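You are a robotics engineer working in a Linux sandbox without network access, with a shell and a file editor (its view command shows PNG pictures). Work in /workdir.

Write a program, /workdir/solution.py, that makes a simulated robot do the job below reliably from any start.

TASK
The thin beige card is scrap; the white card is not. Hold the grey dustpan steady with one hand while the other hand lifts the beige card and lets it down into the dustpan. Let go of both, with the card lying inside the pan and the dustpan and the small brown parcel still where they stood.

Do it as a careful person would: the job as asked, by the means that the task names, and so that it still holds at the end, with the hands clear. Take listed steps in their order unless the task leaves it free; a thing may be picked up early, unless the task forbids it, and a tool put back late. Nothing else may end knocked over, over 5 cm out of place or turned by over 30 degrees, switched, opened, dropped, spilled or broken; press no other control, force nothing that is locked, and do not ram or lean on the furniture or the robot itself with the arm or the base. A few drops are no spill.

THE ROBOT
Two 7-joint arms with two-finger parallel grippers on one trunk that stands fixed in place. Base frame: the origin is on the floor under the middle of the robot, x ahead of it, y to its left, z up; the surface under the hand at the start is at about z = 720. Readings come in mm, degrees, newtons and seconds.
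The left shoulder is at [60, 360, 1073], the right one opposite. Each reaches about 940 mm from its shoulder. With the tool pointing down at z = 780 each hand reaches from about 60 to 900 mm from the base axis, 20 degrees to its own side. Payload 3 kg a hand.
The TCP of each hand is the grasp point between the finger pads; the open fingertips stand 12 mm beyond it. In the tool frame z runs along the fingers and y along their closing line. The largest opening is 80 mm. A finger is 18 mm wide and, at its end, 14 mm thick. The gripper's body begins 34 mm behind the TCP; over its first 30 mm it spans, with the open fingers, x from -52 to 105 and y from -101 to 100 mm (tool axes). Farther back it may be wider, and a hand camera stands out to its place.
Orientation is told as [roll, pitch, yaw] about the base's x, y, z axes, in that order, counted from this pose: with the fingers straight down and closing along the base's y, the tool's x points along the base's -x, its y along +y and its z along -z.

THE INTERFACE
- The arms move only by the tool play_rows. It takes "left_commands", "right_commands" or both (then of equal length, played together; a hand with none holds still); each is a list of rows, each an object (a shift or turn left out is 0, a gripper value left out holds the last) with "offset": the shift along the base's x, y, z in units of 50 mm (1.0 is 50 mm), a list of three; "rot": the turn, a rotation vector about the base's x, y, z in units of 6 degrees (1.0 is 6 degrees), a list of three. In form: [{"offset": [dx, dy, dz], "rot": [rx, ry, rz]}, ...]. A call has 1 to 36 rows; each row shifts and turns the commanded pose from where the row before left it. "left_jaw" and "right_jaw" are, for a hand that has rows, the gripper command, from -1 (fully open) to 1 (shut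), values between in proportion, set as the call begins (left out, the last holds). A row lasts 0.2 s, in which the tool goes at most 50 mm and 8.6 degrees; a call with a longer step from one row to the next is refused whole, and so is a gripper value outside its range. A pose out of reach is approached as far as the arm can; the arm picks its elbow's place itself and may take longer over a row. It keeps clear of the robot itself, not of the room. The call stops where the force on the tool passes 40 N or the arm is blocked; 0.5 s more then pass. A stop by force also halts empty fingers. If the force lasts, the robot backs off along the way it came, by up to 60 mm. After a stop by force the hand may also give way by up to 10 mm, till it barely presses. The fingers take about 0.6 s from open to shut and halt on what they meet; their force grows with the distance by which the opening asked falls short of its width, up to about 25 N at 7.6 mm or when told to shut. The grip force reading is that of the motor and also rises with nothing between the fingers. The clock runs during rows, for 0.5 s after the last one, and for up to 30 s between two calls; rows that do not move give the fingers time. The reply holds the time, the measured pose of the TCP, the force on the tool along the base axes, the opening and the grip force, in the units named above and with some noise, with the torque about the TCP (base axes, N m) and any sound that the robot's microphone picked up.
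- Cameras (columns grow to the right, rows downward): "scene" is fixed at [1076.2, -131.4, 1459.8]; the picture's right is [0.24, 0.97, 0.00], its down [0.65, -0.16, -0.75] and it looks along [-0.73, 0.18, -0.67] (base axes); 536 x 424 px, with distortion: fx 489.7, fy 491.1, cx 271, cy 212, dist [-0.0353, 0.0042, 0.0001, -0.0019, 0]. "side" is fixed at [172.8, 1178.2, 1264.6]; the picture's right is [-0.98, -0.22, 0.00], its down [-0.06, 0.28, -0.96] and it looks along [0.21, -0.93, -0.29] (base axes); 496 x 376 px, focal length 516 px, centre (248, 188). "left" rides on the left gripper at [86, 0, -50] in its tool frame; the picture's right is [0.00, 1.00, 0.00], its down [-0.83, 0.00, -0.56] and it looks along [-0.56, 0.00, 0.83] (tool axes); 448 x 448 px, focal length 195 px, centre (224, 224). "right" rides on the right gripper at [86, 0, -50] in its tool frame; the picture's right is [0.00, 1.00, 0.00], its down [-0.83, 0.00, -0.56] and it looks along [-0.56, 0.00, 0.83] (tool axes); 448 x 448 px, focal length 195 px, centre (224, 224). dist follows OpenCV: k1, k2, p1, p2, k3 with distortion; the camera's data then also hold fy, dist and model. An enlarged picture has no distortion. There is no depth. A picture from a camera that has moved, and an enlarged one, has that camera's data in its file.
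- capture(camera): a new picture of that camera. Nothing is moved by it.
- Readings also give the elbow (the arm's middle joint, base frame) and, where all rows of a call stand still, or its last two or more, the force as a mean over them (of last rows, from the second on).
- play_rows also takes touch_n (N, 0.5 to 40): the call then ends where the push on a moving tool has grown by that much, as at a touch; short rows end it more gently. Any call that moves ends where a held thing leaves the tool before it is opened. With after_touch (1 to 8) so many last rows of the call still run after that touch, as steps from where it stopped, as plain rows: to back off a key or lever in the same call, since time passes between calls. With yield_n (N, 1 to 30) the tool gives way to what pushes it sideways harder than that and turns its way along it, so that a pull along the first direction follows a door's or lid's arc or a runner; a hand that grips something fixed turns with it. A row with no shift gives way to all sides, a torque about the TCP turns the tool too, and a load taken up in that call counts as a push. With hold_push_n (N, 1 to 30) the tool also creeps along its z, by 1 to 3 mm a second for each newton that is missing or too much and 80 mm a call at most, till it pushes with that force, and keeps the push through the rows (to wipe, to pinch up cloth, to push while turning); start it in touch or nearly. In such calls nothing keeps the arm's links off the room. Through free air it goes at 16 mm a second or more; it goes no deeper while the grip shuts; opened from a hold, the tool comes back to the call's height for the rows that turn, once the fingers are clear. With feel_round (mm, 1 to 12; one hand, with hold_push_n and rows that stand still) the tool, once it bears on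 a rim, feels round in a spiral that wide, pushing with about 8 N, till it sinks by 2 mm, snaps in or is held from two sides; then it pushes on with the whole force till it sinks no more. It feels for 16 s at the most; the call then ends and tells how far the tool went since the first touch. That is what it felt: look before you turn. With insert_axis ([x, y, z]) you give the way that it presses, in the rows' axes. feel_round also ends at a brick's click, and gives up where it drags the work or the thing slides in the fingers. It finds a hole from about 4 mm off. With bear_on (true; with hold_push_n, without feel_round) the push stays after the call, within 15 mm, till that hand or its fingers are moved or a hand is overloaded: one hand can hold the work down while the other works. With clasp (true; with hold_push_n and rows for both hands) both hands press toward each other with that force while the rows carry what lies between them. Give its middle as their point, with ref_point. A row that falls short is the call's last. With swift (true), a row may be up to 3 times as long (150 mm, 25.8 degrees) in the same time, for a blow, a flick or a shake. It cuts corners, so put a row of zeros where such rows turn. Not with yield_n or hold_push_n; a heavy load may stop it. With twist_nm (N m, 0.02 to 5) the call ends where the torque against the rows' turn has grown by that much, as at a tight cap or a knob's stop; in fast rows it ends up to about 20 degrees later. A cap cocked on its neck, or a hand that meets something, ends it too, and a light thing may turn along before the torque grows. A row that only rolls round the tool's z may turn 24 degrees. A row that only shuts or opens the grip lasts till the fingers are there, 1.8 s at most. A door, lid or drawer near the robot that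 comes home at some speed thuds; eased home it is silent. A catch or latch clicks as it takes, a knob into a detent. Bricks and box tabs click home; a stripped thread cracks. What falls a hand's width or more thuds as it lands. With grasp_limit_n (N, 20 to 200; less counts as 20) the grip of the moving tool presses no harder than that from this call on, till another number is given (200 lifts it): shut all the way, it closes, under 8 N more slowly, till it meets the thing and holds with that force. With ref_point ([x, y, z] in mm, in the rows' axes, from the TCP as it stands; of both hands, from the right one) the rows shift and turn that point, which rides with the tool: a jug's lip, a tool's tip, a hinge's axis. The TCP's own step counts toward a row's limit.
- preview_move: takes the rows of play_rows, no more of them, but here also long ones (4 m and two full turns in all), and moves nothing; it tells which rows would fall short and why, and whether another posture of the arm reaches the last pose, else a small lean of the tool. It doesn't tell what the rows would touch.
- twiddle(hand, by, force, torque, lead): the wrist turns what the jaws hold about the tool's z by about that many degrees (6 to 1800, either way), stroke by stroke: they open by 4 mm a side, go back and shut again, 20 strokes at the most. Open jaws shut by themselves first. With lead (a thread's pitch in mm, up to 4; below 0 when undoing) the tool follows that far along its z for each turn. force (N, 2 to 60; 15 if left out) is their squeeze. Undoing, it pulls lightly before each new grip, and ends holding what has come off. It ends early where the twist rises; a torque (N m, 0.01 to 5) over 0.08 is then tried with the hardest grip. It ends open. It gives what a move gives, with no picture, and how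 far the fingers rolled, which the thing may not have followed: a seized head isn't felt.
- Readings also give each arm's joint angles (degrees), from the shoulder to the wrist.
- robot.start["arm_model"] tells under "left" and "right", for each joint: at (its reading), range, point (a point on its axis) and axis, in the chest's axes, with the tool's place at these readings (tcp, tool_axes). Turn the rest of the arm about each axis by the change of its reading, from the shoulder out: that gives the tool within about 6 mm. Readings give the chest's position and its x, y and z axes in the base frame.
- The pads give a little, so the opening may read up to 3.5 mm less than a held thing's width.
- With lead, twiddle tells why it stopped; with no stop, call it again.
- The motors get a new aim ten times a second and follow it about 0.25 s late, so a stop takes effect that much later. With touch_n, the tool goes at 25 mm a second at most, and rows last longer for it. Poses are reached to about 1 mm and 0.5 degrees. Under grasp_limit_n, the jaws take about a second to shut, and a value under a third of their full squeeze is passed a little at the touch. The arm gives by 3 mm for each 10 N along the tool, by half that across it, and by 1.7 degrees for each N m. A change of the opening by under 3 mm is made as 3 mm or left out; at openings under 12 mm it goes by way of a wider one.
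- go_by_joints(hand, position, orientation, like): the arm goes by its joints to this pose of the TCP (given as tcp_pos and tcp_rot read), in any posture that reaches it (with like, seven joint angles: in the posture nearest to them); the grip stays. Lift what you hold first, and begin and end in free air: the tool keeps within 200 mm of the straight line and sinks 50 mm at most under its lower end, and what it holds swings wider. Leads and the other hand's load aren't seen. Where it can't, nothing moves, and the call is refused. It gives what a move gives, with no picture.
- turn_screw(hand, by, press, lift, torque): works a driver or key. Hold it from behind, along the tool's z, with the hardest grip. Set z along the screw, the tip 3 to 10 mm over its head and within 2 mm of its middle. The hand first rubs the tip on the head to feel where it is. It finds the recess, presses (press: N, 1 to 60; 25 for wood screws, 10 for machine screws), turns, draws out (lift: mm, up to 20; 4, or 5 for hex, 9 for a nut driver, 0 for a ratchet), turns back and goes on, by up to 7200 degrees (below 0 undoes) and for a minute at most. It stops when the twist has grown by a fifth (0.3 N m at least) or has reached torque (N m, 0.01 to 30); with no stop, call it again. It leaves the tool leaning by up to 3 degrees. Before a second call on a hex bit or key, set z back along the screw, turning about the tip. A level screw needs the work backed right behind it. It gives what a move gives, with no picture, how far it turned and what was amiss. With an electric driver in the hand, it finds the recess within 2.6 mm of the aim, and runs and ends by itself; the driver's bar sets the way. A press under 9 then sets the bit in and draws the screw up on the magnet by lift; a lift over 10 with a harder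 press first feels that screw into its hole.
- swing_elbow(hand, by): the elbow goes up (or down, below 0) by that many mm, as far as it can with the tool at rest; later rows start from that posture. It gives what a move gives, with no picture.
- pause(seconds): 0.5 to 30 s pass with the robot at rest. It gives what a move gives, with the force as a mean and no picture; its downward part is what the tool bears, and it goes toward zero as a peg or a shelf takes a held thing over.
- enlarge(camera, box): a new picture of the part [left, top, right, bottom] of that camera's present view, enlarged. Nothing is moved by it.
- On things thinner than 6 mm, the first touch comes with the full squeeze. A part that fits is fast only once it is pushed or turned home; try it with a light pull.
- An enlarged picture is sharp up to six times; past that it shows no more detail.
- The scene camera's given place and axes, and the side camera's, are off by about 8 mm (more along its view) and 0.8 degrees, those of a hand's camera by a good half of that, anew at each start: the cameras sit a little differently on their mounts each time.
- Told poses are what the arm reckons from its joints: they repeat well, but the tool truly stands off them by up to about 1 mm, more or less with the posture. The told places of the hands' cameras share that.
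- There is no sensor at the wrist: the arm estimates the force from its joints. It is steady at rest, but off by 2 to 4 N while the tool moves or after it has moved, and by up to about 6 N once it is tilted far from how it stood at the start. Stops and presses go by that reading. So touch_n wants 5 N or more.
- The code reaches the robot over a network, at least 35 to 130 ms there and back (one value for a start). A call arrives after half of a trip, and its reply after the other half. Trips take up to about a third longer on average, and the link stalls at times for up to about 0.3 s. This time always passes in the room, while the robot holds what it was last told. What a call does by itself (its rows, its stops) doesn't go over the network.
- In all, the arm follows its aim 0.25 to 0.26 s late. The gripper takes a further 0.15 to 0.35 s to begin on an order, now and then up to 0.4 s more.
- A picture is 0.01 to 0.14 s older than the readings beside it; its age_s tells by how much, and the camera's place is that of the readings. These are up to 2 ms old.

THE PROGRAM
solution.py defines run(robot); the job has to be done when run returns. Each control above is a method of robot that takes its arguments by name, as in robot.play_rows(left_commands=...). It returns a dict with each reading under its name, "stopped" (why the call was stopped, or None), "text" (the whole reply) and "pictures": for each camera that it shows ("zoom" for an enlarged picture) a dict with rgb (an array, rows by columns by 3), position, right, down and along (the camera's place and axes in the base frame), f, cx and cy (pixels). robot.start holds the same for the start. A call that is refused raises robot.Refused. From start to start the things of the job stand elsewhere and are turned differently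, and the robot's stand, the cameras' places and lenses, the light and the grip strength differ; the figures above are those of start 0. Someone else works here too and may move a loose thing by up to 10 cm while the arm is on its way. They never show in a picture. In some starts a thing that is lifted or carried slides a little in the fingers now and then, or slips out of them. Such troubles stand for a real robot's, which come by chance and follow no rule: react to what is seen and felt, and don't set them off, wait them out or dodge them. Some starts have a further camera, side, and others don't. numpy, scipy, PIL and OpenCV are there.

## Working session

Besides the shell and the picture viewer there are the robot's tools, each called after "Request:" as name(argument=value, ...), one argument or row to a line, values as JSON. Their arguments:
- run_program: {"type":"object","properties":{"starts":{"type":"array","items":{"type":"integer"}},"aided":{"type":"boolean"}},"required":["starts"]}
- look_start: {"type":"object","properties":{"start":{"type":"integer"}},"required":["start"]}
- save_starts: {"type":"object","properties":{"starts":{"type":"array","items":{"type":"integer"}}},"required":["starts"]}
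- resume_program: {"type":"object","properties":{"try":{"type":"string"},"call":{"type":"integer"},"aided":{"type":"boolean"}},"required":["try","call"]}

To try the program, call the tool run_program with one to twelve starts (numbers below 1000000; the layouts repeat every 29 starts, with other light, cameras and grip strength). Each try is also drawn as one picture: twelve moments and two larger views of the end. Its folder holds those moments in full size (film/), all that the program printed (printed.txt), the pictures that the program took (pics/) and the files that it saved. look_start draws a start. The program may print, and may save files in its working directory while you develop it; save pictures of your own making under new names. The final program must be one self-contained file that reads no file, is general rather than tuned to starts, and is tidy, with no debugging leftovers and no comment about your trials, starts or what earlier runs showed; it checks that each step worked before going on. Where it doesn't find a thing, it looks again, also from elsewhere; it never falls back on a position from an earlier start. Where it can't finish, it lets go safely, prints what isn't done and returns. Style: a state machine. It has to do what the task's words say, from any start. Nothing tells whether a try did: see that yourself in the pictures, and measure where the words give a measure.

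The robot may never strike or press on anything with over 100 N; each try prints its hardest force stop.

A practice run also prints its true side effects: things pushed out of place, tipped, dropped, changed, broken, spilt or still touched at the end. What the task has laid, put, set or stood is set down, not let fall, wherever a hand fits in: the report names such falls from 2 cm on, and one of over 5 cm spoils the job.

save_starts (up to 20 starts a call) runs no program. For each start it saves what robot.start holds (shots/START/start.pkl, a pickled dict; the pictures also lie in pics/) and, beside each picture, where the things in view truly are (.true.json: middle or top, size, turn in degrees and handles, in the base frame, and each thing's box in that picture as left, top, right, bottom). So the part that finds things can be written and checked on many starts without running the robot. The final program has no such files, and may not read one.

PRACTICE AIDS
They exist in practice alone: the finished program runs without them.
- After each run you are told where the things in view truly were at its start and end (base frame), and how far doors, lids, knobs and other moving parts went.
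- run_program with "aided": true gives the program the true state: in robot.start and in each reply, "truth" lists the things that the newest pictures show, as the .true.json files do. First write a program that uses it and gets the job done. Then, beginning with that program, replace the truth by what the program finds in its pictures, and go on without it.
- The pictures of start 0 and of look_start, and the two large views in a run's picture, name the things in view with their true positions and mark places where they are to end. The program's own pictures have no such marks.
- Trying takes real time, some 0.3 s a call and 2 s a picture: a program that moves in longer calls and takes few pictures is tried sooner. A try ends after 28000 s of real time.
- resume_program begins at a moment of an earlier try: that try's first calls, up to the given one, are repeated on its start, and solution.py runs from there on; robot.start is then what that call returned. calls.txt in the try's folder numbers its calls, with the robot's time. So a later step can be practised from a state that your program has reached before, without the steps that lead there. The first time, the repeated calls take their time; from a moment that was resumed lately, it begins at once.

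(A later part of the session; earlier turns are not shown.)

View /workdir/runs/034_start302/film.png

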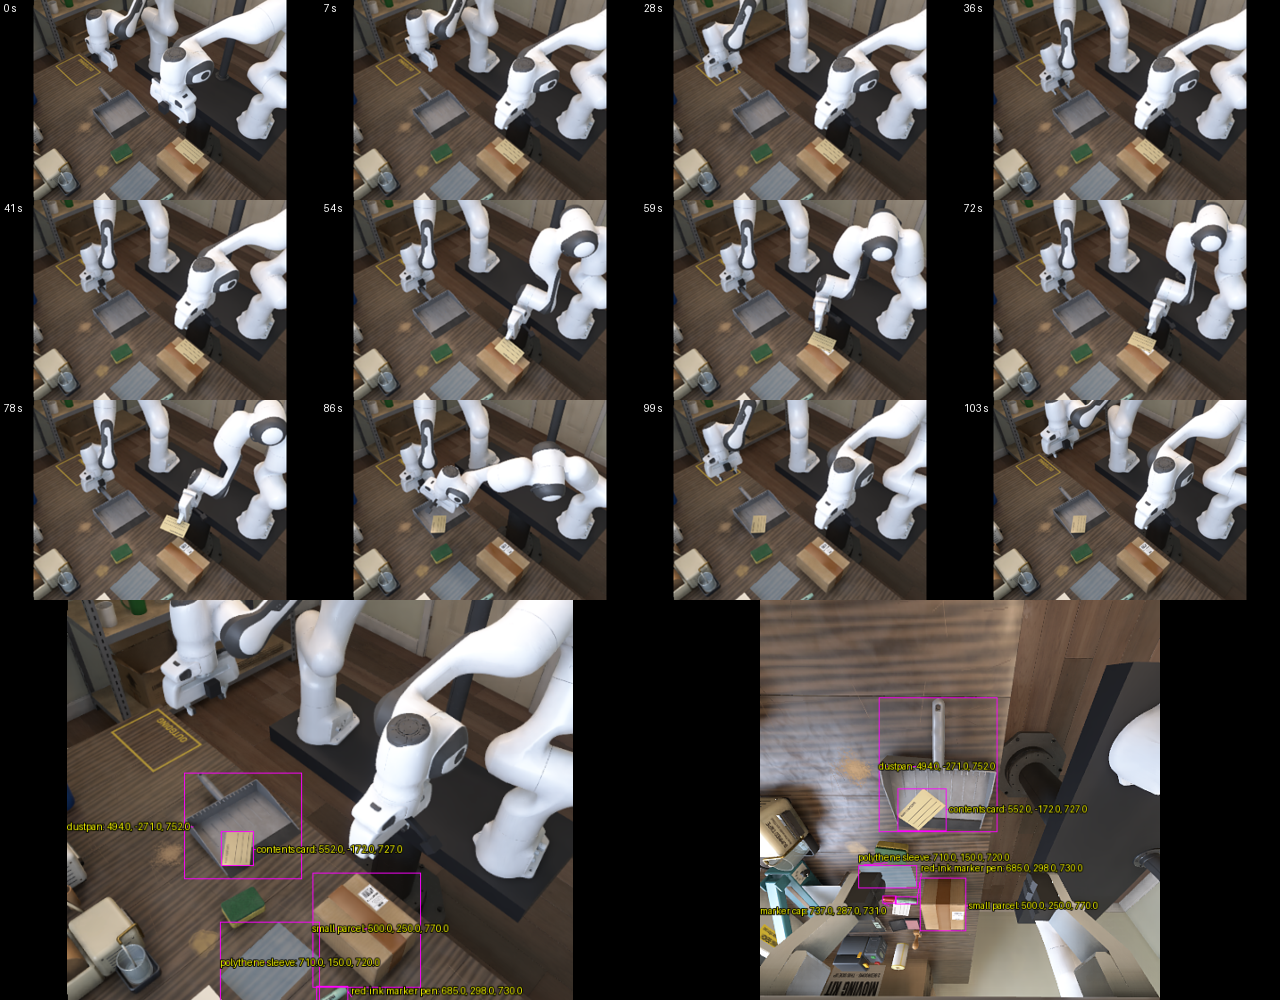

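View /workdir/runs/034_start285/film.png

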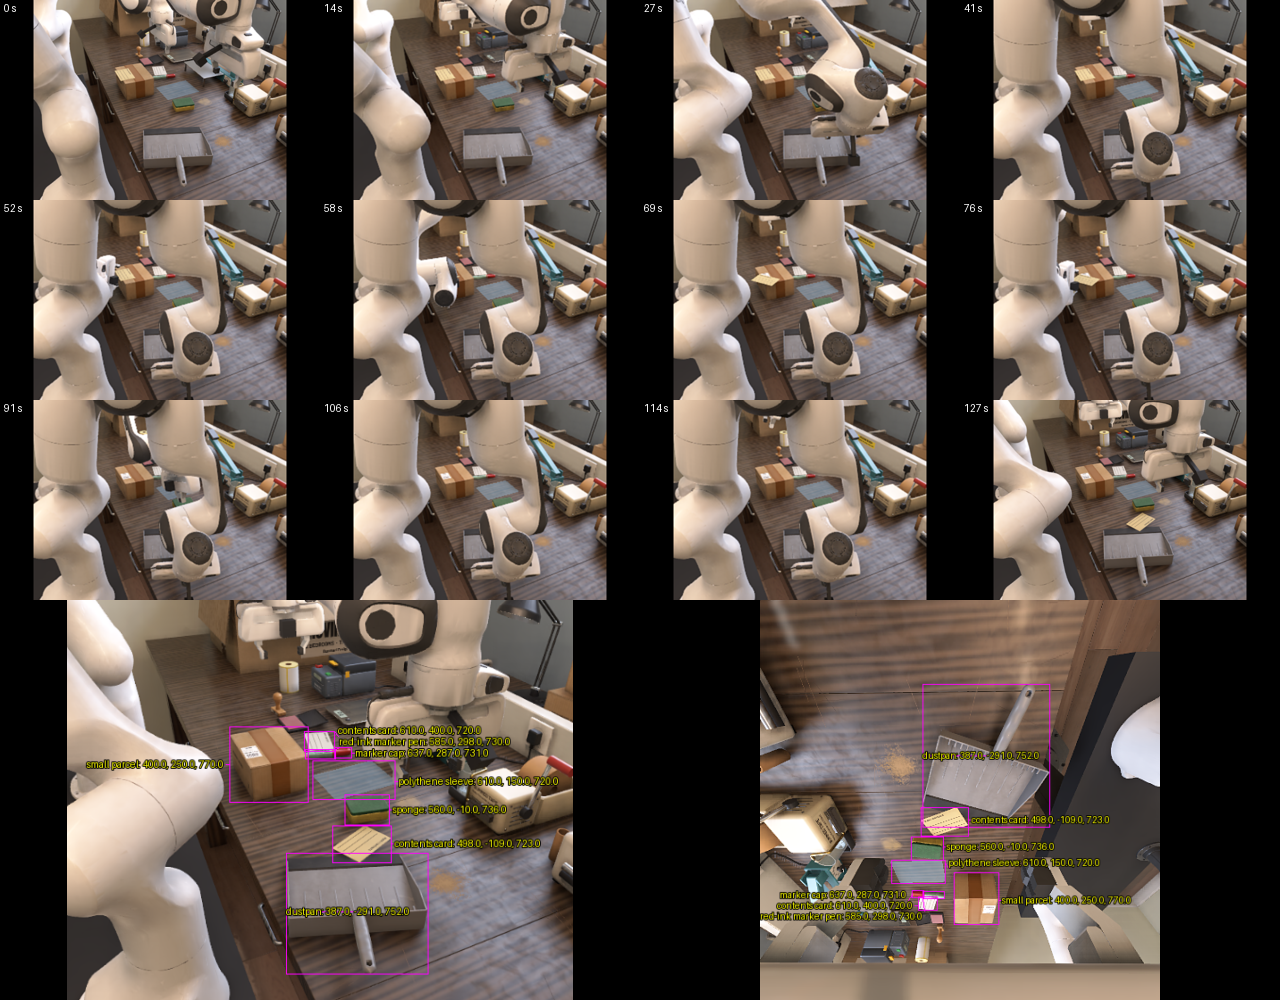

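```bash
cd /workdir && cat src/a_head.py src/c_hands.py
```

```text
"""Hold the dustpan with the right hand while the left hand lays the beige card in it.

Lengths are in mm and angles in degrees, in the robot's base frame.
"""
import collections
import itertools

import cv2
import numpy as np
from scipy.optimize import least_squares
from scipy.spatial.transform import Rotation

UP = np.array([0.0, 0.0, 1.0])
DOWN = np.diag([-1.0, 1.0, -1.0])                       # tool axes, fingers straight down
LEVEL = np.array([[0.0, 0, 1], [1, 0, 0], [0, 1, 0]])   # fingers ahead, closing vertically
FINGERTIP = 12.0                                        # from the TCP to the fingers' ends
FINGER_HALF_WIDTH = 9.0
FULL_OPENING = 80.0

TABLE_Z = 720.0
# The things, each in its own frame, with the origin under its middle.
CARD_HALF = np.array([37.5, 60.0])
PARCEL_HALF = np.array([75.0, 100.0])
PARCEL_HEIGHT, TAPE_HALF_WIDTH = 100.0, 24.0
PAN_BACK, PAN_LIP, PAN_FRONT = -43.0, 125.5, 171.0      # x runs from the handle to the lip
PAN_SIDE, PAN_WALL, PAN_FLOOR = 120.5, 49.0, 3.0
PAN_MIDDLE = [(PAN_BACK + PAN_LIP) / 2, 0.0, PAN_FLOOR + 1]     # of its floor
HANDLE_END, HANDLE_RADIUS = -171.0, 11.0


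def handle_height(x):
    """Height of the handle's axis over the table."""
    return 49.0 - 0.09 * (x + 118.0)


def wall_height(x):
    """Height of a side wall's rim over the table."""
    return min(PAN_WALL, PAN_WALL - 0.285 * (x - 10.0))


# ---------------------------------------------------------------- geometry

def turn(axis, degrees):
    return Rotation.from_euler(axis, degrees, degrees=True).as_matrix()


def heading(degrees):
    return np.array([np.cos(np.radians(degrees)), np.sin(np.radians(degrees)), 0.0])


def wrap(degrees, period=360.0):
    return (degrees + period / 2) % period - period / 2


def aimed(direction, pitch):
    """Tool axes with the fingers pitched down along a direction, one above the other."""
    return turn("z", direction) @ turn("y", pitch) @ LEVEL


def to_world(place, points):
    """Points of a thing's frame in the base frame; place is (x, y, z, yaw)."""
    return np.asarray(points, float) @ turn("z", place[3]).T + place[:3]


def to_local(place, points):
    return (np.asarray(points, float) - place[:3]) @ turn("z", place[3])


def rectangle(half):
    return np.array([[-1, -1, 0], [1, -1, 0], [1, 1, 0], [-1, 1, 0]]) * np.append(half, 0)


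def outside(place, half, points):
    """How far points lie outside a rectangle, seen from above; negative within it."""
    over = np.abs(to_local(place, points)[..., :2]) - half
    return np.linalg.norm(np.maximum(over, 0), axis=-1) + np.minimum(over.max(axis=-1), 0)


def apart(place, other, radius=60.0):
    """How far two places of a thing differ, at most, within a radius of its middle."""
    turned = np.radians(abs(wrap(place[3] - other[3])))
    return np.linalg.norm(place[:3] - other[:3]) + radius * turned


def floor_margin(pan, points, front=PAN_LIP):
    """How far the outermost of the points lies inside the pan's floor."""
    x, y, _ = to_local(pan, points).T
    return min(x.min() - PAN_BACK, front - x.max(), PAN_SIDE - np.abs(y).max())


# ---------------------------------------------------------------- moving

STILL = {"offset": [0.0, 0.0, 0.0]}
TIGHT, UNSAFE = 12.0, 1000.0    # the costs of ways that come near something, and that may touch
ELBOW_ROOM = 65.0               # wanted between the two arms
USUAL_POSTURE = np.array([0.0, 10.0, 0.0, 140.0, 0.0, 40.0, -45.0])
POSTURE_SPREAD = np.array([40.0, 30.0, 40.0, 30.0, 160.0, 60.0, 160.0])
ORIGIN = np.zeros(4)
PLATFORM = block(ORIGIN, [-200, -500, 660], [165, 500, 740])
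TABLE = block(ORIGIN, [230, -2000, 0], [2000, 2000, TABLE_Z])
LOW_CLUTTER = block(ORIGIN, [230, -2000, 0], [2000, 2000, TABLE_Z + 35])
TALL_CLUTTER = block(ORIGIN, [750, -2000, 0], [2000, 2000, TABLE_Z + 230])

# A rehearsed way to a piece of work, and the arm's postures at the poses of that work.
# A way without poses to pass is gone by the joints.
Way = collections.namedtuple("Way", "option cost vias work postures")


def lack(gap, wanted):
    """The cost of a gap that is smaller than wanted."""
    return np.maximum(0, 1 - gap / wanted) ** 2


def yaw_and_tilt(rotation):
    """Split tool axes into a yaw and a tilt that is counted in the yawed frame."""
    z, w = Rotation.from_matrix(rotation @ DOWN).as_quat()[2:]
    yaw = wrap(2 * np.degrees(np.arctan2(z, w)))
    return yaw, Rotation.from_matrix(turn("z", -yaw) @ rotation @ DOWN).as_rotvec()


def detours(start, goal, count, dice):
    """Pairs of poses to pass between two poses: plain ways first, then scattered ones."""
    (yaw0, tilt0), (yaw1, tilt1) = yaw_and_tilt(start[1]), yaw_and_tilt(goal[1])
    short = wrap(yaw1 - yaw0)
    for i in range(count):
        sweep = short - 360 * np.sign(short) if i % 2 and abs(short) > 70 else short
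        if i < 4:
            shares = turns = np.array([0.33, 0.67])
            shifts, upright = np.outer([1, 1], UP * (70 if i > 1 else 0)), 1.0
        else:
            shares = dice.uniform([0.0, 0.55], [0.45, 1.0])
            turns = np.sort(np.clip(shares + dice.normal(0, 0.2, 2), 0, 1))
            shifts = dice.normal([30, 0, 45], [50, 60, 45], (2, 3))
            upright = dice.choice([1.0, 0.6])
        yield [(start[0] + (goal[0] - start[0]) * share + shift,
                turn("z", yaw0 + sweep * t)
                @ Rotation.from_rotvec((tilt0 + (tilt1 - tilt0) * t) * upright).as_matrix() @ DOWN)
               for share, t, shift in zip(shares, turns, shifts)]


class Trouble(Exception):
    """A step did not work; the state machine decides what comes next."""


class NoWay(Trouble):
    """No clear way was found, and nothing has moved."""


class Hands:
    """The robot's two hands: readings, moves, and the search for clear ways."""

    def __init__(self, robot):
        self.robot = robot
        self.readings = dict(robot.start)
        self.arms = {hand: Arm(robot.start, hand) for hand in ("left", "right")}
        self.dice = np.random.default_rng(0)

    def read(self, hand, name):
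        return np.array(self.readings[f"{hand}_{name}"], float)

    def pose(self, hand):
        return self.read(hand, "tcp_pos"), turn("xyz", self.read(hand, "tcp_rot")) @ DOWN

    def balls(self, hand, joints=None):
        joints = self.read(hand, "joint angles")[None] if joints is None else joints
        return np.concatenate(self.arms[hand].balls(joints), 1)

    def play(self, hand, rows, opening=None, **options):
        """Play rows, and return why they were stopped, if they were."""
        if opening is not None:
            options[f"{hand}_jaw"] = 1 - 2 * opening / FULL_OPENING
        for first in range(0, len(rows), 36):
            try:
                reply = self.robot.play_rows(**{f"{hand}_commands": rows[first:first + 36]},
                                             **options)
            except self.robot.Refused as refusal:
                raise Trouble(f"a move was refused: {refusal}") from refusal
            self.readings.update(reply)
            if reply["stopped"]:
                return reply["stopped"]
        return None

    def move(self, hand, poses, stride=35.0, swing=7.0, **options):
        return self.play(hand, rows_between(self.pose(hand), poses, stride, swing), **options)

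    def reach(self, hand, poses, within=4.0, **options):
        """Move through free air, and make sure of having arrived."""
        stopped = self.move(hand, poses, **options)
        if not stopped and not self.is_at(hand, poses[-1], within):
            stopped = self.move(hand, poses[-1:], stride=10.0, swing=3.0)
        if stopped or not self.is_at(hand, poses[-1], within):
            raise Trouble(f"the {hand} hand did not arrive ({stopped or 'it fell short'})")

    def is_at(self, hand, pose, within):
        position, rotation = self.pose(hand)
        angle = np.degrees(Rotation.from_matrix(rotation @ pose[1].T).magnitude())
        return np.linalg.norm(position - pose[0]) < within and angle < 0.6 * within

    def grip(self, hand, opening, **options):
        """Set the fingers, wait for them, and return their opening and force."""
        self.play(hand, [STILL] * 6, opening, **options)
        return float(self.read(hand, "width")), float(self.read(hand, "grip_force"))

    def feel_down(self, hand, pose):
        """Sink to a pose, or to where something is touched twice at the same height."""
        touched_at = pose[0][2]
        for _ in range(4):
            stopped = self.move(hand, [pose], stride=2.5, touch_n=5.0)
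            position, rotation = self.pose(hand)
            log("  feel", stopped, position - pose[0])
            if not stopped or abs(position[2] - touched_at) < 4:
                return
            touched_at = position[2]
            self.move(hand, [(position + UP * 5, rotation)], stride=5.0)

    def stroke(self, hand, shift, lowest):
        """From just over a surface, feel down to it and stroke along it with a light push."""
        self.play(hand, [STILL] * 2)
        free = self.read(hand, "force")[2]
        count = int(np.ceil(np.linalg.norm(shift) / 10))
        along = rows_between((np.zeros(3), DOWN), [(shift / count, DOWN)], 1.5, 1.0)
        for _ in range(count + 40):
            push = self.read(hand, "force")[2] - free
            log(" push", round(push, 1), round(self.pose(hand)[0][2] - lowest - 4, 1))
            if 1.8 <= push <= 4.8:
                rows, count = along, count - 1
            else:
                rows = [{"offset": [0.0, 0.0, np.sign(push - 3) * 0.4 / 50]}]
            if self.play(hand, rows + [STILL] * 2) or count == 0 or self.pose(hand)[0][2] < lowest:
                break

    def judge(self, hand, joints, steps, blocks, other, load=None, in_air=True):
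        """The cost of rehearsed steps, and the postures after them."""
        arm, cost, last = self.arms[hand], 0.0, joints
        blocks = [PLATFORM, TALL_CLUTTER, LOW_CLUTTER if in_air else TABLE, *blocks]
        for joints, failed in steps:
            trunk, forearm, fingers = arm.balls(joints)
            moving = np.concatenate([forearm, fingers], 1)
            if load is not None:
                tcp, tool = arm.forward(joints)[:2]
                centres = tcp[:, None] + load @ tool.transpose(0, 2, 1)
                moving = np.concatenate([moving, np.insert(centres, 3, 5.0, axis=2)], 1)
                cost += 0.002 * np.maximum(0, 380 - centres[..., 0].mean(1))
            gaps = [(block_gap(moving if in_air else forearm, blocks), 2.0, 30.0, 1),
                    (ball_gap(trunk, moving[:, 7:]), 5.0, 35.0, 1),
                    (arm.slack(joints), 0.0, 12.0, 1),
                    (100 - np.abs(joints[:, [0, 2]]).max(axis=1), -np.inf, 40.0, 1)]
            if other is not None:
                gaps.append((ball_gap(moving, other), 8.0, ELBOW_ROOM, 5))
            for gap, least, wanted, weight in gaps:
                cost += weight * lack(gap, wanted) + UNSAFE * (gap < least)
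            cost += 0.004 * np.linalg.norm(joints - last, axis=1) + UNSAFE * failed
            last = joints
        return cost, last

    def complete(self, hand, options, vias, works, cost, joints, blocks, other):
        """Rehearse the work at the end of each way, too, and return the ways that are clear."""
        arm, postures = self.arms[hand], [joints]
        for k in range(1, len(works[0])):
            steps = rehearse(arm, joints, [works[i][k:k + 1] for i in options])
            more, joints = self.judge(hand, joints, steps, blocks, other, in_air=False)
            cost = cost + more + 16 * lack(arm.slack(joints), 10.0)
            postures.append(joints)
        postures = np.stack(postures, 1)
        return [Way(options[n], cost[n], vias[n], works[options[n]], postures[n])
                for n in np.argsort(cost) if cost[n] < UNSAFE]

    def ways_by_rows(self, hand, works, blocks, other, tries, load=None, joints=None):
        """The cheapest of so many ways to each piece of work, which is a list of poses."""
        arm = self.arms[hand]
        joints = self.read(hand, "joint angles") if joints is None else joints
        start = [part[0] for part in arm.forward(joints[None])[:2]]
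        options = np.repeat(np.arange(len(works)), tries)
        vias = [pair for work in works for pair in detours(start, work[0], tries, self.dice)]
        steps = rehearse(arm, joints, [pair + works[i][:1] for i, pair in zip(options, vias)])
        cost, joints = self.judge(hand, joints, steps, blocks, other, load)
        ways = self.complete(hand, options, vias, works, cost, joints, blocks, other)
        return [way for n, way in enumerate(ways)
                if all(way.option != better.option for better in ways[:n])]

    def ways_by_joints(self, hand, works, blocks, other, tries, load=None):
        """Ways to each piece of work that end in postures of all kinds."""
        arm, now = self.arms[hand], self.read(hand, "joint angles")
        options = np.repeat(np.arange(len(works)), tries)
        joints = self.dice.uniform(np.maximum(USUAL_POSTURE - POSTURE_SPREAD, arm.low),
                                   np.minimum(USUAL_POSTURE + POSTURE_SPREAD, arm.high),
                                   (len(options), 7))
        goals = [np.array(part) for part in zip(*(works[i][0] for i in options))]
        for _ in range(10):
            joints, miss = arm.follow(joints, *goals)
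        cost, _ = self.judge(hand, now, rehearse_by_joints(arm, now, joints), blocks, other, load)
        return self.complete(hand, options, [None] * len(options), works,
                             cost + UNSAFE * (miss > 1), joints, blocks, other)

    def in_reach(self, hand, poses, stride=120.0):
        """Whether the robot's own preview finds every pose in reach."""
        rows = rows_between(self.pose(hand), poses, stride, 30.0)[:36]
        try:
            text = self.robot.preview_move(**{f"{hand}_commands": rows})["text"]
            if "fall short" in text: log("  PREVIEW", len(rows), text)
            return "fall short" not in text
        except self.robot.Refused:
            return False

    def go_by_joints(self, hand, pose, joints):
        """Go to a pose in a given posture; False if the robot refuses."""
        angles = Rotation.from_matrix(pose[1] @ DOWN).as_euler("xyz", degrees=True)
        try:
            reply = self.robot.go_by_joints(hand=hand, position=pose[0].tolist(),
                                            orientation=angles.tolist(), like=joints.tolist())
        except self.robot.Refused as refusal:
            log("  REFUSED", refusal)
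            return False
        self.readings.update(reply)
        log("  by joints", joints, self.read(hand, "joint angles") - joints)
        if reply["stopped"]:
            raise Trouble(f"the {hand} hand did not arrive ({reply['stopped']})")
        return True

    def offers(self, hand, works, blocks, load, extra):
        """Yield clear ways, the best first; tight ones only when every search has been made.

        The left hand works near the things and prefers rows. For the right hand the posture
        matters most, as it has to leave room, so it goes by the joints.
        """
        other, ways = self.balls("left" if hand == "right" else "right"), []
        searches = {"left": [(self.ways_by_rows, 1), (self.ways_by_joints, 4),
                             (self.ways_by_rows, 3)],
                    "right": [(self.ways_by_joints, 4), (self.ways_by_joints, 8)]}
        for search, effort in searches[hand]:
            tries = effort * int(np.clip(480 // len(works), 10, 60))
            ways += search(hand, works, blocks, other, tries, load)
            ways = sorted(ways, key=lambda way: way.cost + extra(way))[:20]
            while ways and ways[0].cost < TIGHT:
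                yield ways.pop(0)
        yield from ways

    def travel(self, hand, works, blocks, load=None, extra=lambda way: 0.0, **options):
        """Go to the first pose of the best piece of work, and return its index."""
        for way in self.offers(hand, works, blocks, load, extra) if works else ():
            log("way", hand, way.option, round(way.cost, 1), round(extra(way), 1), way.postures[-1], "gap", ball_gap(self.balls(hand, way.postures), self.balls("left" if hand == "right" else "right")).min().round())
            if (self.in_reach(hand, way.vias + way.work) if way.vias
                    else self.go_by_joints(hand, way.work[0], way.postures[0])):
                self.reach(hand, (way.vias or []) + way.work[:1], **options)
                return way.option
        raise NoWay(f"there is no clear way for the {hand} hand")
```

```bash
cd /workdir && cat src/e_work.py src/f_job.py
```

```text
# ---------------------------------------------------------------- the pieces of work

def overhead(x, y, z, yaw, tilt=0.0):
    return np.array([x, y, z], float), turn("z", yaw) @ turn("y", tilt) @ DOWN


# Poses to look from; the hand is turned differently from one to the next.
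LOOKOUTS = {"left": [overhead(390, 250, 1080, 0, 15), overhead(450, 240, 1060, -90),
                     overhead(470, 330, 1130, 0, 25), overhead(470, 60, 1080, -60)],
            "right": [overhead(400, -300, 1080, 0, 15), overhead(450, -370, 1060, 90),
                      overhead(480, -380, 1140, 0, 25), overhead(470, -230, 1120, 60)]}

SLIDE_OPENING = 32.0        # between the two fingertips that slide the card
SLIDE_SPOT = 20.0           # they press this far beyond the card's middle
PINCH_PITCH = 15.0
RIM_DEPTH, FIRM_DEPTH = 12.0, 22.0      # of the card between the fingers, to turn and to carry it
RIM_GAP, FIRM_GAP = 1.5, 3.0            # between the lower finger and the parcel
BALANCE = 11.0              # the card's middle stays this far inside the parcel's edge
SETTLING = 2.5              # when let go, it may settle this much further in
LAY_PITCH = 70.0
LAY_SLIP = 15.0             # the card's far side slips ahead as the card comes down
LAY_GAP = 4.0               # under the card's edge when the fingers begin to open
LAY_FEEL = 32.0             # a card that has slid in the fingers may touch this much sooner
# Letting the card down: the opening, the card's slope, and where it rests on the lower finger.
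LAY_STAGES = ((24.0, 61, 25), (52.0, 50, 27), (FULL_OPENING, 27, 25))
LAY_RETREAT = 18.0

# Where the fingers cross the card's near side, their angle to it, and how far they go.
Grasp = collections.namedtuple("Grasp", "along skew depth")
Hold = collections.namedtuple("Hold", "spot axes opening width cost")
Turn = collections.namedtuple("Turn", "rim goal poses cost")
Lay = collections.namedtuple("Lay", "foot direction poses cost")


def holds():
    """Ways to hold the pan, in its own frame: by the handle, or else by a side wall."""
    for x, lean, side in itertools.product((-105, -125, -145), (-15, 0, 15, 28), (0, 180)):
        axes = turn("y", -lean) @ turn("z", side) @ DOWN
        yield Hold([x, 0, handle_height(x)], axes, 70.0, 2 * HANDLE_RADIUS, 0.0)
    for y, (lean, side) in itertools.product((-PAN_SIDE, PAN_SIDE), ((45, 0), (22, 180))):
        axes = turn("y", lean) @ turn("z", side) @ DOWN
        yield Hold([100, y, 23], axes, 36.0, 2.0, 25.0)


def holding(pan, hold):
    """Poses high above the hold, over it, and at it."""
    position, rotation = to_world(pan, hold.spot), turn("z", pan[3]) @ hold.axes
    return [(position + shift, rotation) for shift in (UP * 150 + 60 * heading(0), UP * 55, 0)]


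def sliding(card, shift, lean, side):
    """Poses to press two fingertips on the card, shift it, and leave it."""
    rotation = turn("z", card[3]) @ turn("y", lean) @ turn("z", side) @ DOWN
    corner = FINGER_HALF_WIDTH * np.sign(lean) * turn("z", card[3]) @ turn("y", lean)[:, 0]
    first = to_world(card, [SLIDE_SPOT, 0, 0.5]) - FINGERTIP * rotation[:, 2] - corner
    return [(position, rotation)
            for position in (first + UP * 60, first, first + shift, first + shift + UP * 60)]


def lower_fingertip(card, grasp):
    """Points across the lower finger's end as it comes up under the card."""
    direction = card[3] + grasp.skew
    middle = to_world(card, [-CARD_HALF[0], grasp.along, 0]) + grasp.depth * heading(direction)
    return middle + np.outer(np.linspace(-1, 1, 7), FINGER_HALF_WIDTH * heading(direction + 90))


def deepest(card, parcel, along, skew, gap, most):
    """The deepest grasp at this spot that keeps the lower finger a gap from the parcel."""
    for depth in np.arange(most, 0.0, -0.5):
        grasp = Grasp(along, skew, depth)
        if outside(parcel, PARCEL_HALF, lower_fingertip(card, grasp)).min() >= gap:
            break
    return grasp


def firm_grasp(card, parcel):
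    """A square, deep grasp near the middle of the card's side, if it overhangs enough."""
    grasps = [deepest(card, parcel, along, 0.0, FIRM_GAP, FIRM_DEPTH)
              for along in np.arange(-28.0, 29.0, 4.0)]
    best = max(grasps, key=lambda grasp: grasp.depth - 0.12 * abs(grasp.along))
    return best if best.depth >= FIRM_DEPTH - 4 else None


def pinching(card, grasp):
    """Poses above the card, before it, and round it; the lower finger will tip it up."""
    direction, pitch = card[3] + grasp.skew, np.radians(PINCH_PITCH)
    ahead, rotation = heading(direction), aimed(direction, PINCH_PITCH)
    tip = lower_fingertip(card, grasp).mean(axis=0)
    length = ((to_world(card, rectangle(CARD_HALF)) - tip) @ ahead).max()
    rise = min(length * np.sin(pitch), 25.0) + 1.5
    position = tip + rotation @ [0, rise / np.cos(pitch), -FINGERTIP]
    aside = np.clip(position[1] - 140, 0, 60)       # away from the arm's own foot
    above = position - aside * heading(direction + 90) - 30 * ahead + UP * 100
    return [(above, aimed(direction, PINCH_PITCH + 30)),
            (position - (grasp.depth + 16) * ahead, rotation), (position, rotation)]


def lifting(card, grasp):
    """Poses from the pinch up and away from the parcel."""
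    position, rotation = pinching(card, grasp)[-1]
    return [(position + shift, rotation) for shift in (0, UP * 25, UP * 70 - 50 * heading(90))]


def turns(card, parcel):
    """Ways to take the card by its rim and turn it out over the edge for a firm grasp."""
    rims = [deepest(card, parcel, along, direction - card[3], RIM_GAP, RIM_DEPTH)
            for along, direction in itertools.product((-44, -30), (4, 15, 24, 33, 42))]
    for skew, y in itertools.product((18, 28, 38), (-66, -40)):
        spot = to_world(parcel, [BALANCE - PARCEL_HALF[0], y, 0])
        goal = np.array([spot[0], spot[1], card[2], skew])
        firm = firm_grasp(goal + [SETTLING, 0, 0, 0], parcel)
        for rim in rims if firm else ():
            if (rim.depth >= 4 and abs(rim.skew) < 50
                    and outside(parcel, PARCEL_HALF, lower_fingertip(goal, rim)).min() >= 4):
                poses = pinching(card, rim) + pinching(goal, rim)[::-1] + pinching(goal, firm)
                yield Turn(rim, goal, poses,
                           0.05 * (abs(rim.skew) + skew) + 0.3 * (RIM_DEPTH - rim.depth))


def held_card(grasp):
    """Points of the firmly held card in tool axes."""
    xs = np.linspace(-CARD_HALF[1], CARD_HALF[1], 4) - grasp.along
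    zs = np.linspace(0, 2 * CARD_HALF[0], 3) - grasp.depth + FINGERTIP
    return np.array([[x, 0, z] for x in xs for z in zs])


def leaning(foot, direction, grasp, opening, slope, rest):
    """The pose in which the card stands on its far side and leans on the lower finger.

    rest is the distance of the card's near side from that finger's end.
    """
    rotation = aimed(direction, LAY_PITCH)
    contact = foot + aimed(direction, slope) @ [grasp.along, 0, -2 * CARD_HALF[0]]
    return contact + rotation @ [0, opening / 2, rest - FINGERTIP], rotation


def laying(foot, direction, grasp):
    """Poses over the pan, just over its floor, with the card low, clear of it, and above it."""
    position, rotation = leaning(foot, direction, grasp, 0, LAY_PITCH, grasp.depth)
    low = leaning(foot, direction, grasp, *LAY_STAGES[-1])[0]
    clear = low - LAY_RETREAT * heading(direction)
    return [(spot, rotation) for spot in (position + UP * 60, position + UP * LAY_GAP, low,
                                          clear, clear + UP * 110)]


def lays(pan, grasp):
    """Places in the pan for the card's far side, with room for the card and the hand."""
    for direction in pan[3] + np.arange(0.0, 360.0, 15.0):
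        ahead, across = heading(direction), heading(direction + 90)
        card = np.array([side * CARD_HALF[1] * across - back * ahead
                         for side in (-1, 1) for back in (-LAY_SLIP, 2 * CARD_HALF[0])])
        hand = np.array([(grasp.along + side) * across - 150 * ahead for side in (-30, 30)])
        spots = []
        for x, y in itertools.product(range(-20, 126, 5), range(-100, 101, 10)):
            foot = to_world(pan, [x, y, PAN_FLOOR])
            margin = min(floor_margin(pan, foot + card), floor_margin(pan, foot + hand, 230))
            if margin >= 11:
                spots.append((min(margin, 32), foot))
        picks = {max(range(len(spots)), key=lambda i: 3 * spots[i][0] + spots[i][1] @ heading(d))
                 for d in pan[3] + np.array([0, 180])} if spots else ()
        for margin, foot in (spots[i] for i in picks):
            yield Lay(foot, direction, laying(foot, direction, grasp), 0.25 * (32 - margin))


# ---------------------------------------------------------------- the job

class Job:
    """The state machine: each state does one step, checks it, and returns the next state."""

    MOST_VISITS = 20        # to any one state
    MOST_TROUBLES = 6

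    def __init__(self, robot):
        self.hands, self.eyes = Hands(robot), Eyes(robot)
        self.pan = self.parcel = self.card = None   # where they were seen last
        self.hold = self.grasp = self.lay = None    # how the pan and the card are held and laid
        self.way_out = {"left": [], "right": []}    # poses that lead a hand clear of its work
        self.missed_at = None                       # where a glance did not see the card
        self.tried = collections.Counter()          # directions in which to lay the card
        self.lifted = self.laid = False
        self.faults = set()

    def run(self):
        state, visits = self.survey, collections.Counter()
        while state is not None:
            visits[state] += 1
            if visits[state] > self.MOST_VISITS or visits[self.recover] > self.MOST_TROUBLES:
                state = self.give_up
            log("STATE", state.__name__, self.hands.readings["t"])
            try:
                state = state()
            except Trouble as trouble:
                print(f"{state.__name__}: {trouble}")
                log("TROUBLE", trouble)
                state = self.recover
        if not self.laid:
            self.faults.add("the beige card is not seen lying in the dustpan")
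        print("Not done: " + "; ".join(sorted(self.faults)) if self.faults else "Done.")

    # What the states share.

    def blocks(self):
        blocks = [] if self.pan is None else pan_blocks(self.pan)
        blocks += [] if self.parcel is None else [parcel_block(self.parcel)]
        return blocks + ([] if self.card is None or self.grasp else [card_block(self.card)])

    def lookouts(self, hand, first=0):
        """Take the hand to each of its lookouts that it can get to."""
        for lookout in LOOKOUTS[hand][first:] + LOOKOUTS[hand][:first]:
            try:
                self.hands.travel(hand, [[lookout]], self.blocks(), opening=FULL_OPENING)
            except NoWay:
                continue
            yield

    def back_out(self, hand, opening=None):
        poses, self.way_out[hand] = self.way_out[hand], []
        if poses and opening is not None:
            self.hands.grip(hand, opening)
        if poses:
            self.hands.reach(hand, poses, stride=15.0)

    def card_is_there(self):
        """A last glance before touching; where it has misled, the view from above counts."""
        misled = self.missed_at is not None and apart(self.missed_at, self.card) < 4
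        if misled or self.eyes.still_sees("left", CARD, self.card):
            return True
        self.missed_at = self.card
        return False

    def holds_card(self):
        return self.eyes.sees_held_card("left", self.hands.pose("left"))

    def feels_pan(self):
        width, force = self.hands.grip("right", 0, grasp_limit_n=20)
        return abs(width - self.hold.width) < 5 and force > 5

    def let_go_of_pan(self):
        opening, self.hold = self.hold and self.hold.opening, None
        self.back_out("right", opening)

    # Finding the things, and holding the pan.

    def survey(self):
        if self.card is None:
            places = self.eyes.survey("left", self.lookouts("left"))
            if places is None:
                raise Trouble("the beige card is not found on the parcel")
            self.parcel, self.card = places
        places = self.eyes.survey("right", self.lookouts("right"))
        if places is None:
            raise Trouble("the dustpan is not found")
        self.pan, = places
        return self.hold_pan

    def crowding(self):
        """A function for the cost of the left hand's work beside a posture of the right arm."""
        hands, stages, joints = self.hands, [], None
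        middle = to_world(self.parcel, [2 * BALANCE - PARCEL_HALF[0], 0, PARCEL_HEIGHT])
        for options in (list(turns(np.append(middle, self.parcel[3]), self.parcel)),
                        list(lays(self.pan, Grasp(8.0, 0.0, FIRM_DEPTH)))):
            ways = hands.ways_by_rows("left", [option.poses for option in options],
                                      self.blocks(), None, 16, joints=joints) if options else []
            if ways:
                joints = ways[0].postures[0]
                stages.append(([way.cost + options[way.option].cost for way in ways],
                               np.array([hands.balls("left", way.postures) for way in ways])))

        def cost(posture):
            balls = hands.balls("right", posture[None])
            return sum((costs + 30 * lack(ball_gap(balls, left), ELBOW_ROOM).sum(axis=1)).min()
                       for costs, left in stages)
        return cost

    def hold_pan(self):
        """Take hold of the pan, while the left hand's camera watches that it stays."""
        hands, options, crowding = self.hands, list(holds()), self.crowding()
        hold = options[hands.travel(
            "right", [holding(self.pan, hold) for hold in options], self.blocks(),
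            extra=lambda way: crowding(way.postures[-1]) + options[way.option].cost)]
        log("hold", hold.spot, yaw_and_tilt(hold.axes))
        high, over, at = holding(self.pan, hold)
        self.make_sure_of_pan()
        self.way_out["right"] = [high]
        hands.reach("right", [over], stride=12.0, opening=hold.opening)
        self.make_sure_of_pan()
        self.way_out["right"] = [over, high]
        hands.reach("right", [at], stride=5.0, touch_n=8.0)
        log("crowding", crowding(hands.read("right", "joint angles")), hands.read("right", "joint angles"))
        self.make_sure_of_pan()
        self.hold = hold
        if not self.feels_pan():
            self.let_go_of_pan()
            raise Trouble("the fingers did not close on the dustpan")
        log("grip", hands.read("right", "width"), hands.read("right", "force"))
        return self.seek_card

    def make_sure_of_pan(self):
        pan = self.eyes.find("left", PAN, self.pan, guesses=[self.pan], enough=GLIMPSE)
        if pan is not None and apart(pan, self.pan) > 15:
            raise Trouble("the dustpan has moved")

    # Bringing the card to where it can be taken, and taking it.

    def seek_card(self):
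        """Look for the card from above: on the parcel and, once it was lifted, in the pan."""
        self.back_out("left", FULL_OPENING)
        if not self.feels_pan():
            self.let_go_of_pan()
            raise Trouble("the dustpan is no longer held")
        for _ in self.lookouts("left", first=1):
            if self.lifted and self.sees_card_in_pan():
                return self.let_go
            sightings = self.eyes.look("left", [self.parcel])
            if sightings:
                self.parcel, self.card = (sighting.place for sighting in sightings)
                log("seen", self.parcel, self.card)
                return self.pinch_card
        return self.give_up

    def slide_card(self):
        """Slide the card out over the parcel's near edge with two fingertips."""
        hands = self.hands
        x, y, _ = to_local(self.parcel, self.card[:3])
        shift = turn("z", self.parcel[3]) @ [BALANCE - PARCEL_HALF[0] - x,
                                             np.clip(y, -35, -5) - y, 0]
        options = list(itertools.product((0, 15, 28), (0, 180)))
        works = [sliding(self.card, shift, lean, side) for lean, side in options]
        over, (position, rotation), _, _ = works[hands.travel(
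            "left", works, self.blocks(), extra=lambda way: options[way.option][0],
            opening=SLIDE_OPENING)]
        self.way_out["left"] = [over]
        hands.reach("left", [(position + UP * 12, rotation)], stride=15.0)
        hands.reach("left", [(position + UP * 3, rotation)], stride=2.0)
        if self.card_is_there():
            hands.stroke("left", shift, lowest=position[2] - 4)
        self.way_out["left"] = [(hands.pose("left")[0] + UP * 60, rotation)]
        self.back_out("left")
        return self.seek_card

    def go_round_card(self, grasp):
        """From above the card, bring the open fingers round it; False if it is not seen then."""
        above, before, pinch = pinching(self.card, grasp)
        self.hands.reach("left", [before], stride=25.0)
        self.way_out["left"] = [before, above]
        self.hands.reach("left", [pinch], within=2.0, stride=8.0)
        return self.card_is_there()

    def turn_card(self):
        """Take the card by its rim, turn it further out over the edge, and leave it there."""
        hands, options = self.hands, list(turns(self.card, self.parcel))
        try:
            rim, goal, _, _ = options[hands.travel(
                "left", [option.poses for option in options], self.blocks(),
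                extra=lambda way: options[way.option].cost)]
        except NoWay:
            return self.slide_card
        if self.go_round_card(rim):
            hands.grip("left", 0)
            log("rim", rim, hands.read("left", "grip_force"), "goal", goal)
            above, (before, rotation), release = pinching(goal, rim)
            self.way_out["left"] = [(before - 10 * rotation[:, 2], rotation), above]
            hands.reach("left", [release], within=2.0, stride=8.0, swing=4.0)
            self.card = goal
        return self.seek_card

    def pinch_card(self):
        """Take the card firmly and lift it, if it overhangs enough for that."""
        hands, grasp = self.hands, firm_grasp(self.card, self.parcel)
        try:
            hands.travel("left", [pinching(self.card, grasp)] if grasp else [], self.blocks())
        except NoWay:
            return self.turn_card
        if not self.go_round_card(grasp):
            return self.seek_card
        hands.grip("left", 0)
        log("firm", grasp, hands.read("left", "grip_force"), hands.read("left", "width"))
        self.grasp, self.lifted, self.way_out["left"] = grasp, True, []
        hands.reach("left", lifting(self.card, grasp)[1:], stride=20.0)
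        if not self.holds_card() and self.eyes.still_sees("left", CARD, self.card):
            self.grasp = None
            raise Trouble("the card was not picked up")
        return self.carry_card

    # Letting the card down into the pan.

    def carry_card(self):
        options = list(lays(self.pan, self.grasp))
        self.lay = options[self.hands.travel(
            "left", [lay.poses for lay in options], self.blocks(),
            held_card(self.grasp),
            lambda way: options[way.option].cost + 30 * self.tried[options[way.option].direction])]
        self.tried[self.lay.direction] += 1
        log("lay", to_local(self.pan, self.lay.foot), self.lay.direction, self.hands.read("left", "grip_force"))
        return self.lay_card

    def lay_card(self):
        """Stand the card on its far side, then lower its near side on the lower finger."""
        hands, lay, grasp = self.hands, self.lay, self.grasp
        over, (position, rotation), low, clear, above = lay.poses
        if not hands.in_reach("left", [(position, rotation), low, clear], stride=5.0):
            return self.carry_card
        self.way_out["left"] = [over]
        hands.reach("left", [(position + UP * LAY_FEEL, rotation)], stride=8.0)
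        hands.feel_down("left", (position, rotation))
        self.grasp, self.way_out["left"] = None, [above]
        for stage in LAY_STAGES:
            hands.grip("left", stage[0])
            hands.reach("left", [leaning(lay.foot, lay.direction, grasp, *stage)], stride=4.0)
        hands.reach("left", [clear], stride=3.0)
        self.back_out("left")
        return self.let_go if self.sees_card_in_pan() else self.seek_card

    def sees_card_in_pan(self):
        card = self.eyes.find("left", CARD, to_world(self.pan, PAN_MIDDLE))
        if card is not None: log("RESULT margin", floor_margin(self.pan, to_world(card, rectangle(CARD_HALF))).round(1), card)
        if card is None or floor_margin(self.pan, to_world(card, rectangle(CARD_HALF)),
                                        PAN_FRONT) < -5:
            return False
        self.card, self.laid = card, True
        return True

    def let_go(self):
        """Take both hands clear, and see that the pan and the parcel have stayed."""
        try:
            self.back_out("left", FULL_OPENING)
            self.look_back("left", PARCEL, self.parcel)
        finally:
            self.let_go_of_pan()
        self.look_back("right", PAN, self.pan)
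        return None

    def look_back(self, hand, thing, place):
        if place is not None and not any(self.eyes.still_sees(hand, thing, place)
                                         for _ in self.lookouts(hand, first=1)):
            self.faults.add(f"the {thing.name} is not seen where it stood")

    # When something has gone wrong.

    def recover(self):
        """Keep a card that is still held; else take the hands clear and look anew."""
        if self.laid:
            return self.let_go
        if self.grasp and self.holds_card():
            self.back_out("left")
            return self.carry_card
        self.grasp = None
        if self.hold:
            return self.seek_card
        self.let_go_of_pan()
        return self.survey

    def give_up(self):
        """Put a held card back on the parcel, and let go."""
        try:
            if self.grasp:
                poses = lifting(self.card, self.grasp)[::-1]
                self.hands.travel("left", [poses], self.blocks(), held_card(self.grasp))
                self.hands.reach("left", poses[1:], stride=10.0)
                self.way_out["left"] = pinching(self.card, self.grasp)[1::-1]
                self.grasp = None
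            self.let_go()
        except Trouble as trouble:
            self.faults.add(f"the hands are not clear, as {trouble}")
        return None


def run(robot):
    Job(robot).run()
```

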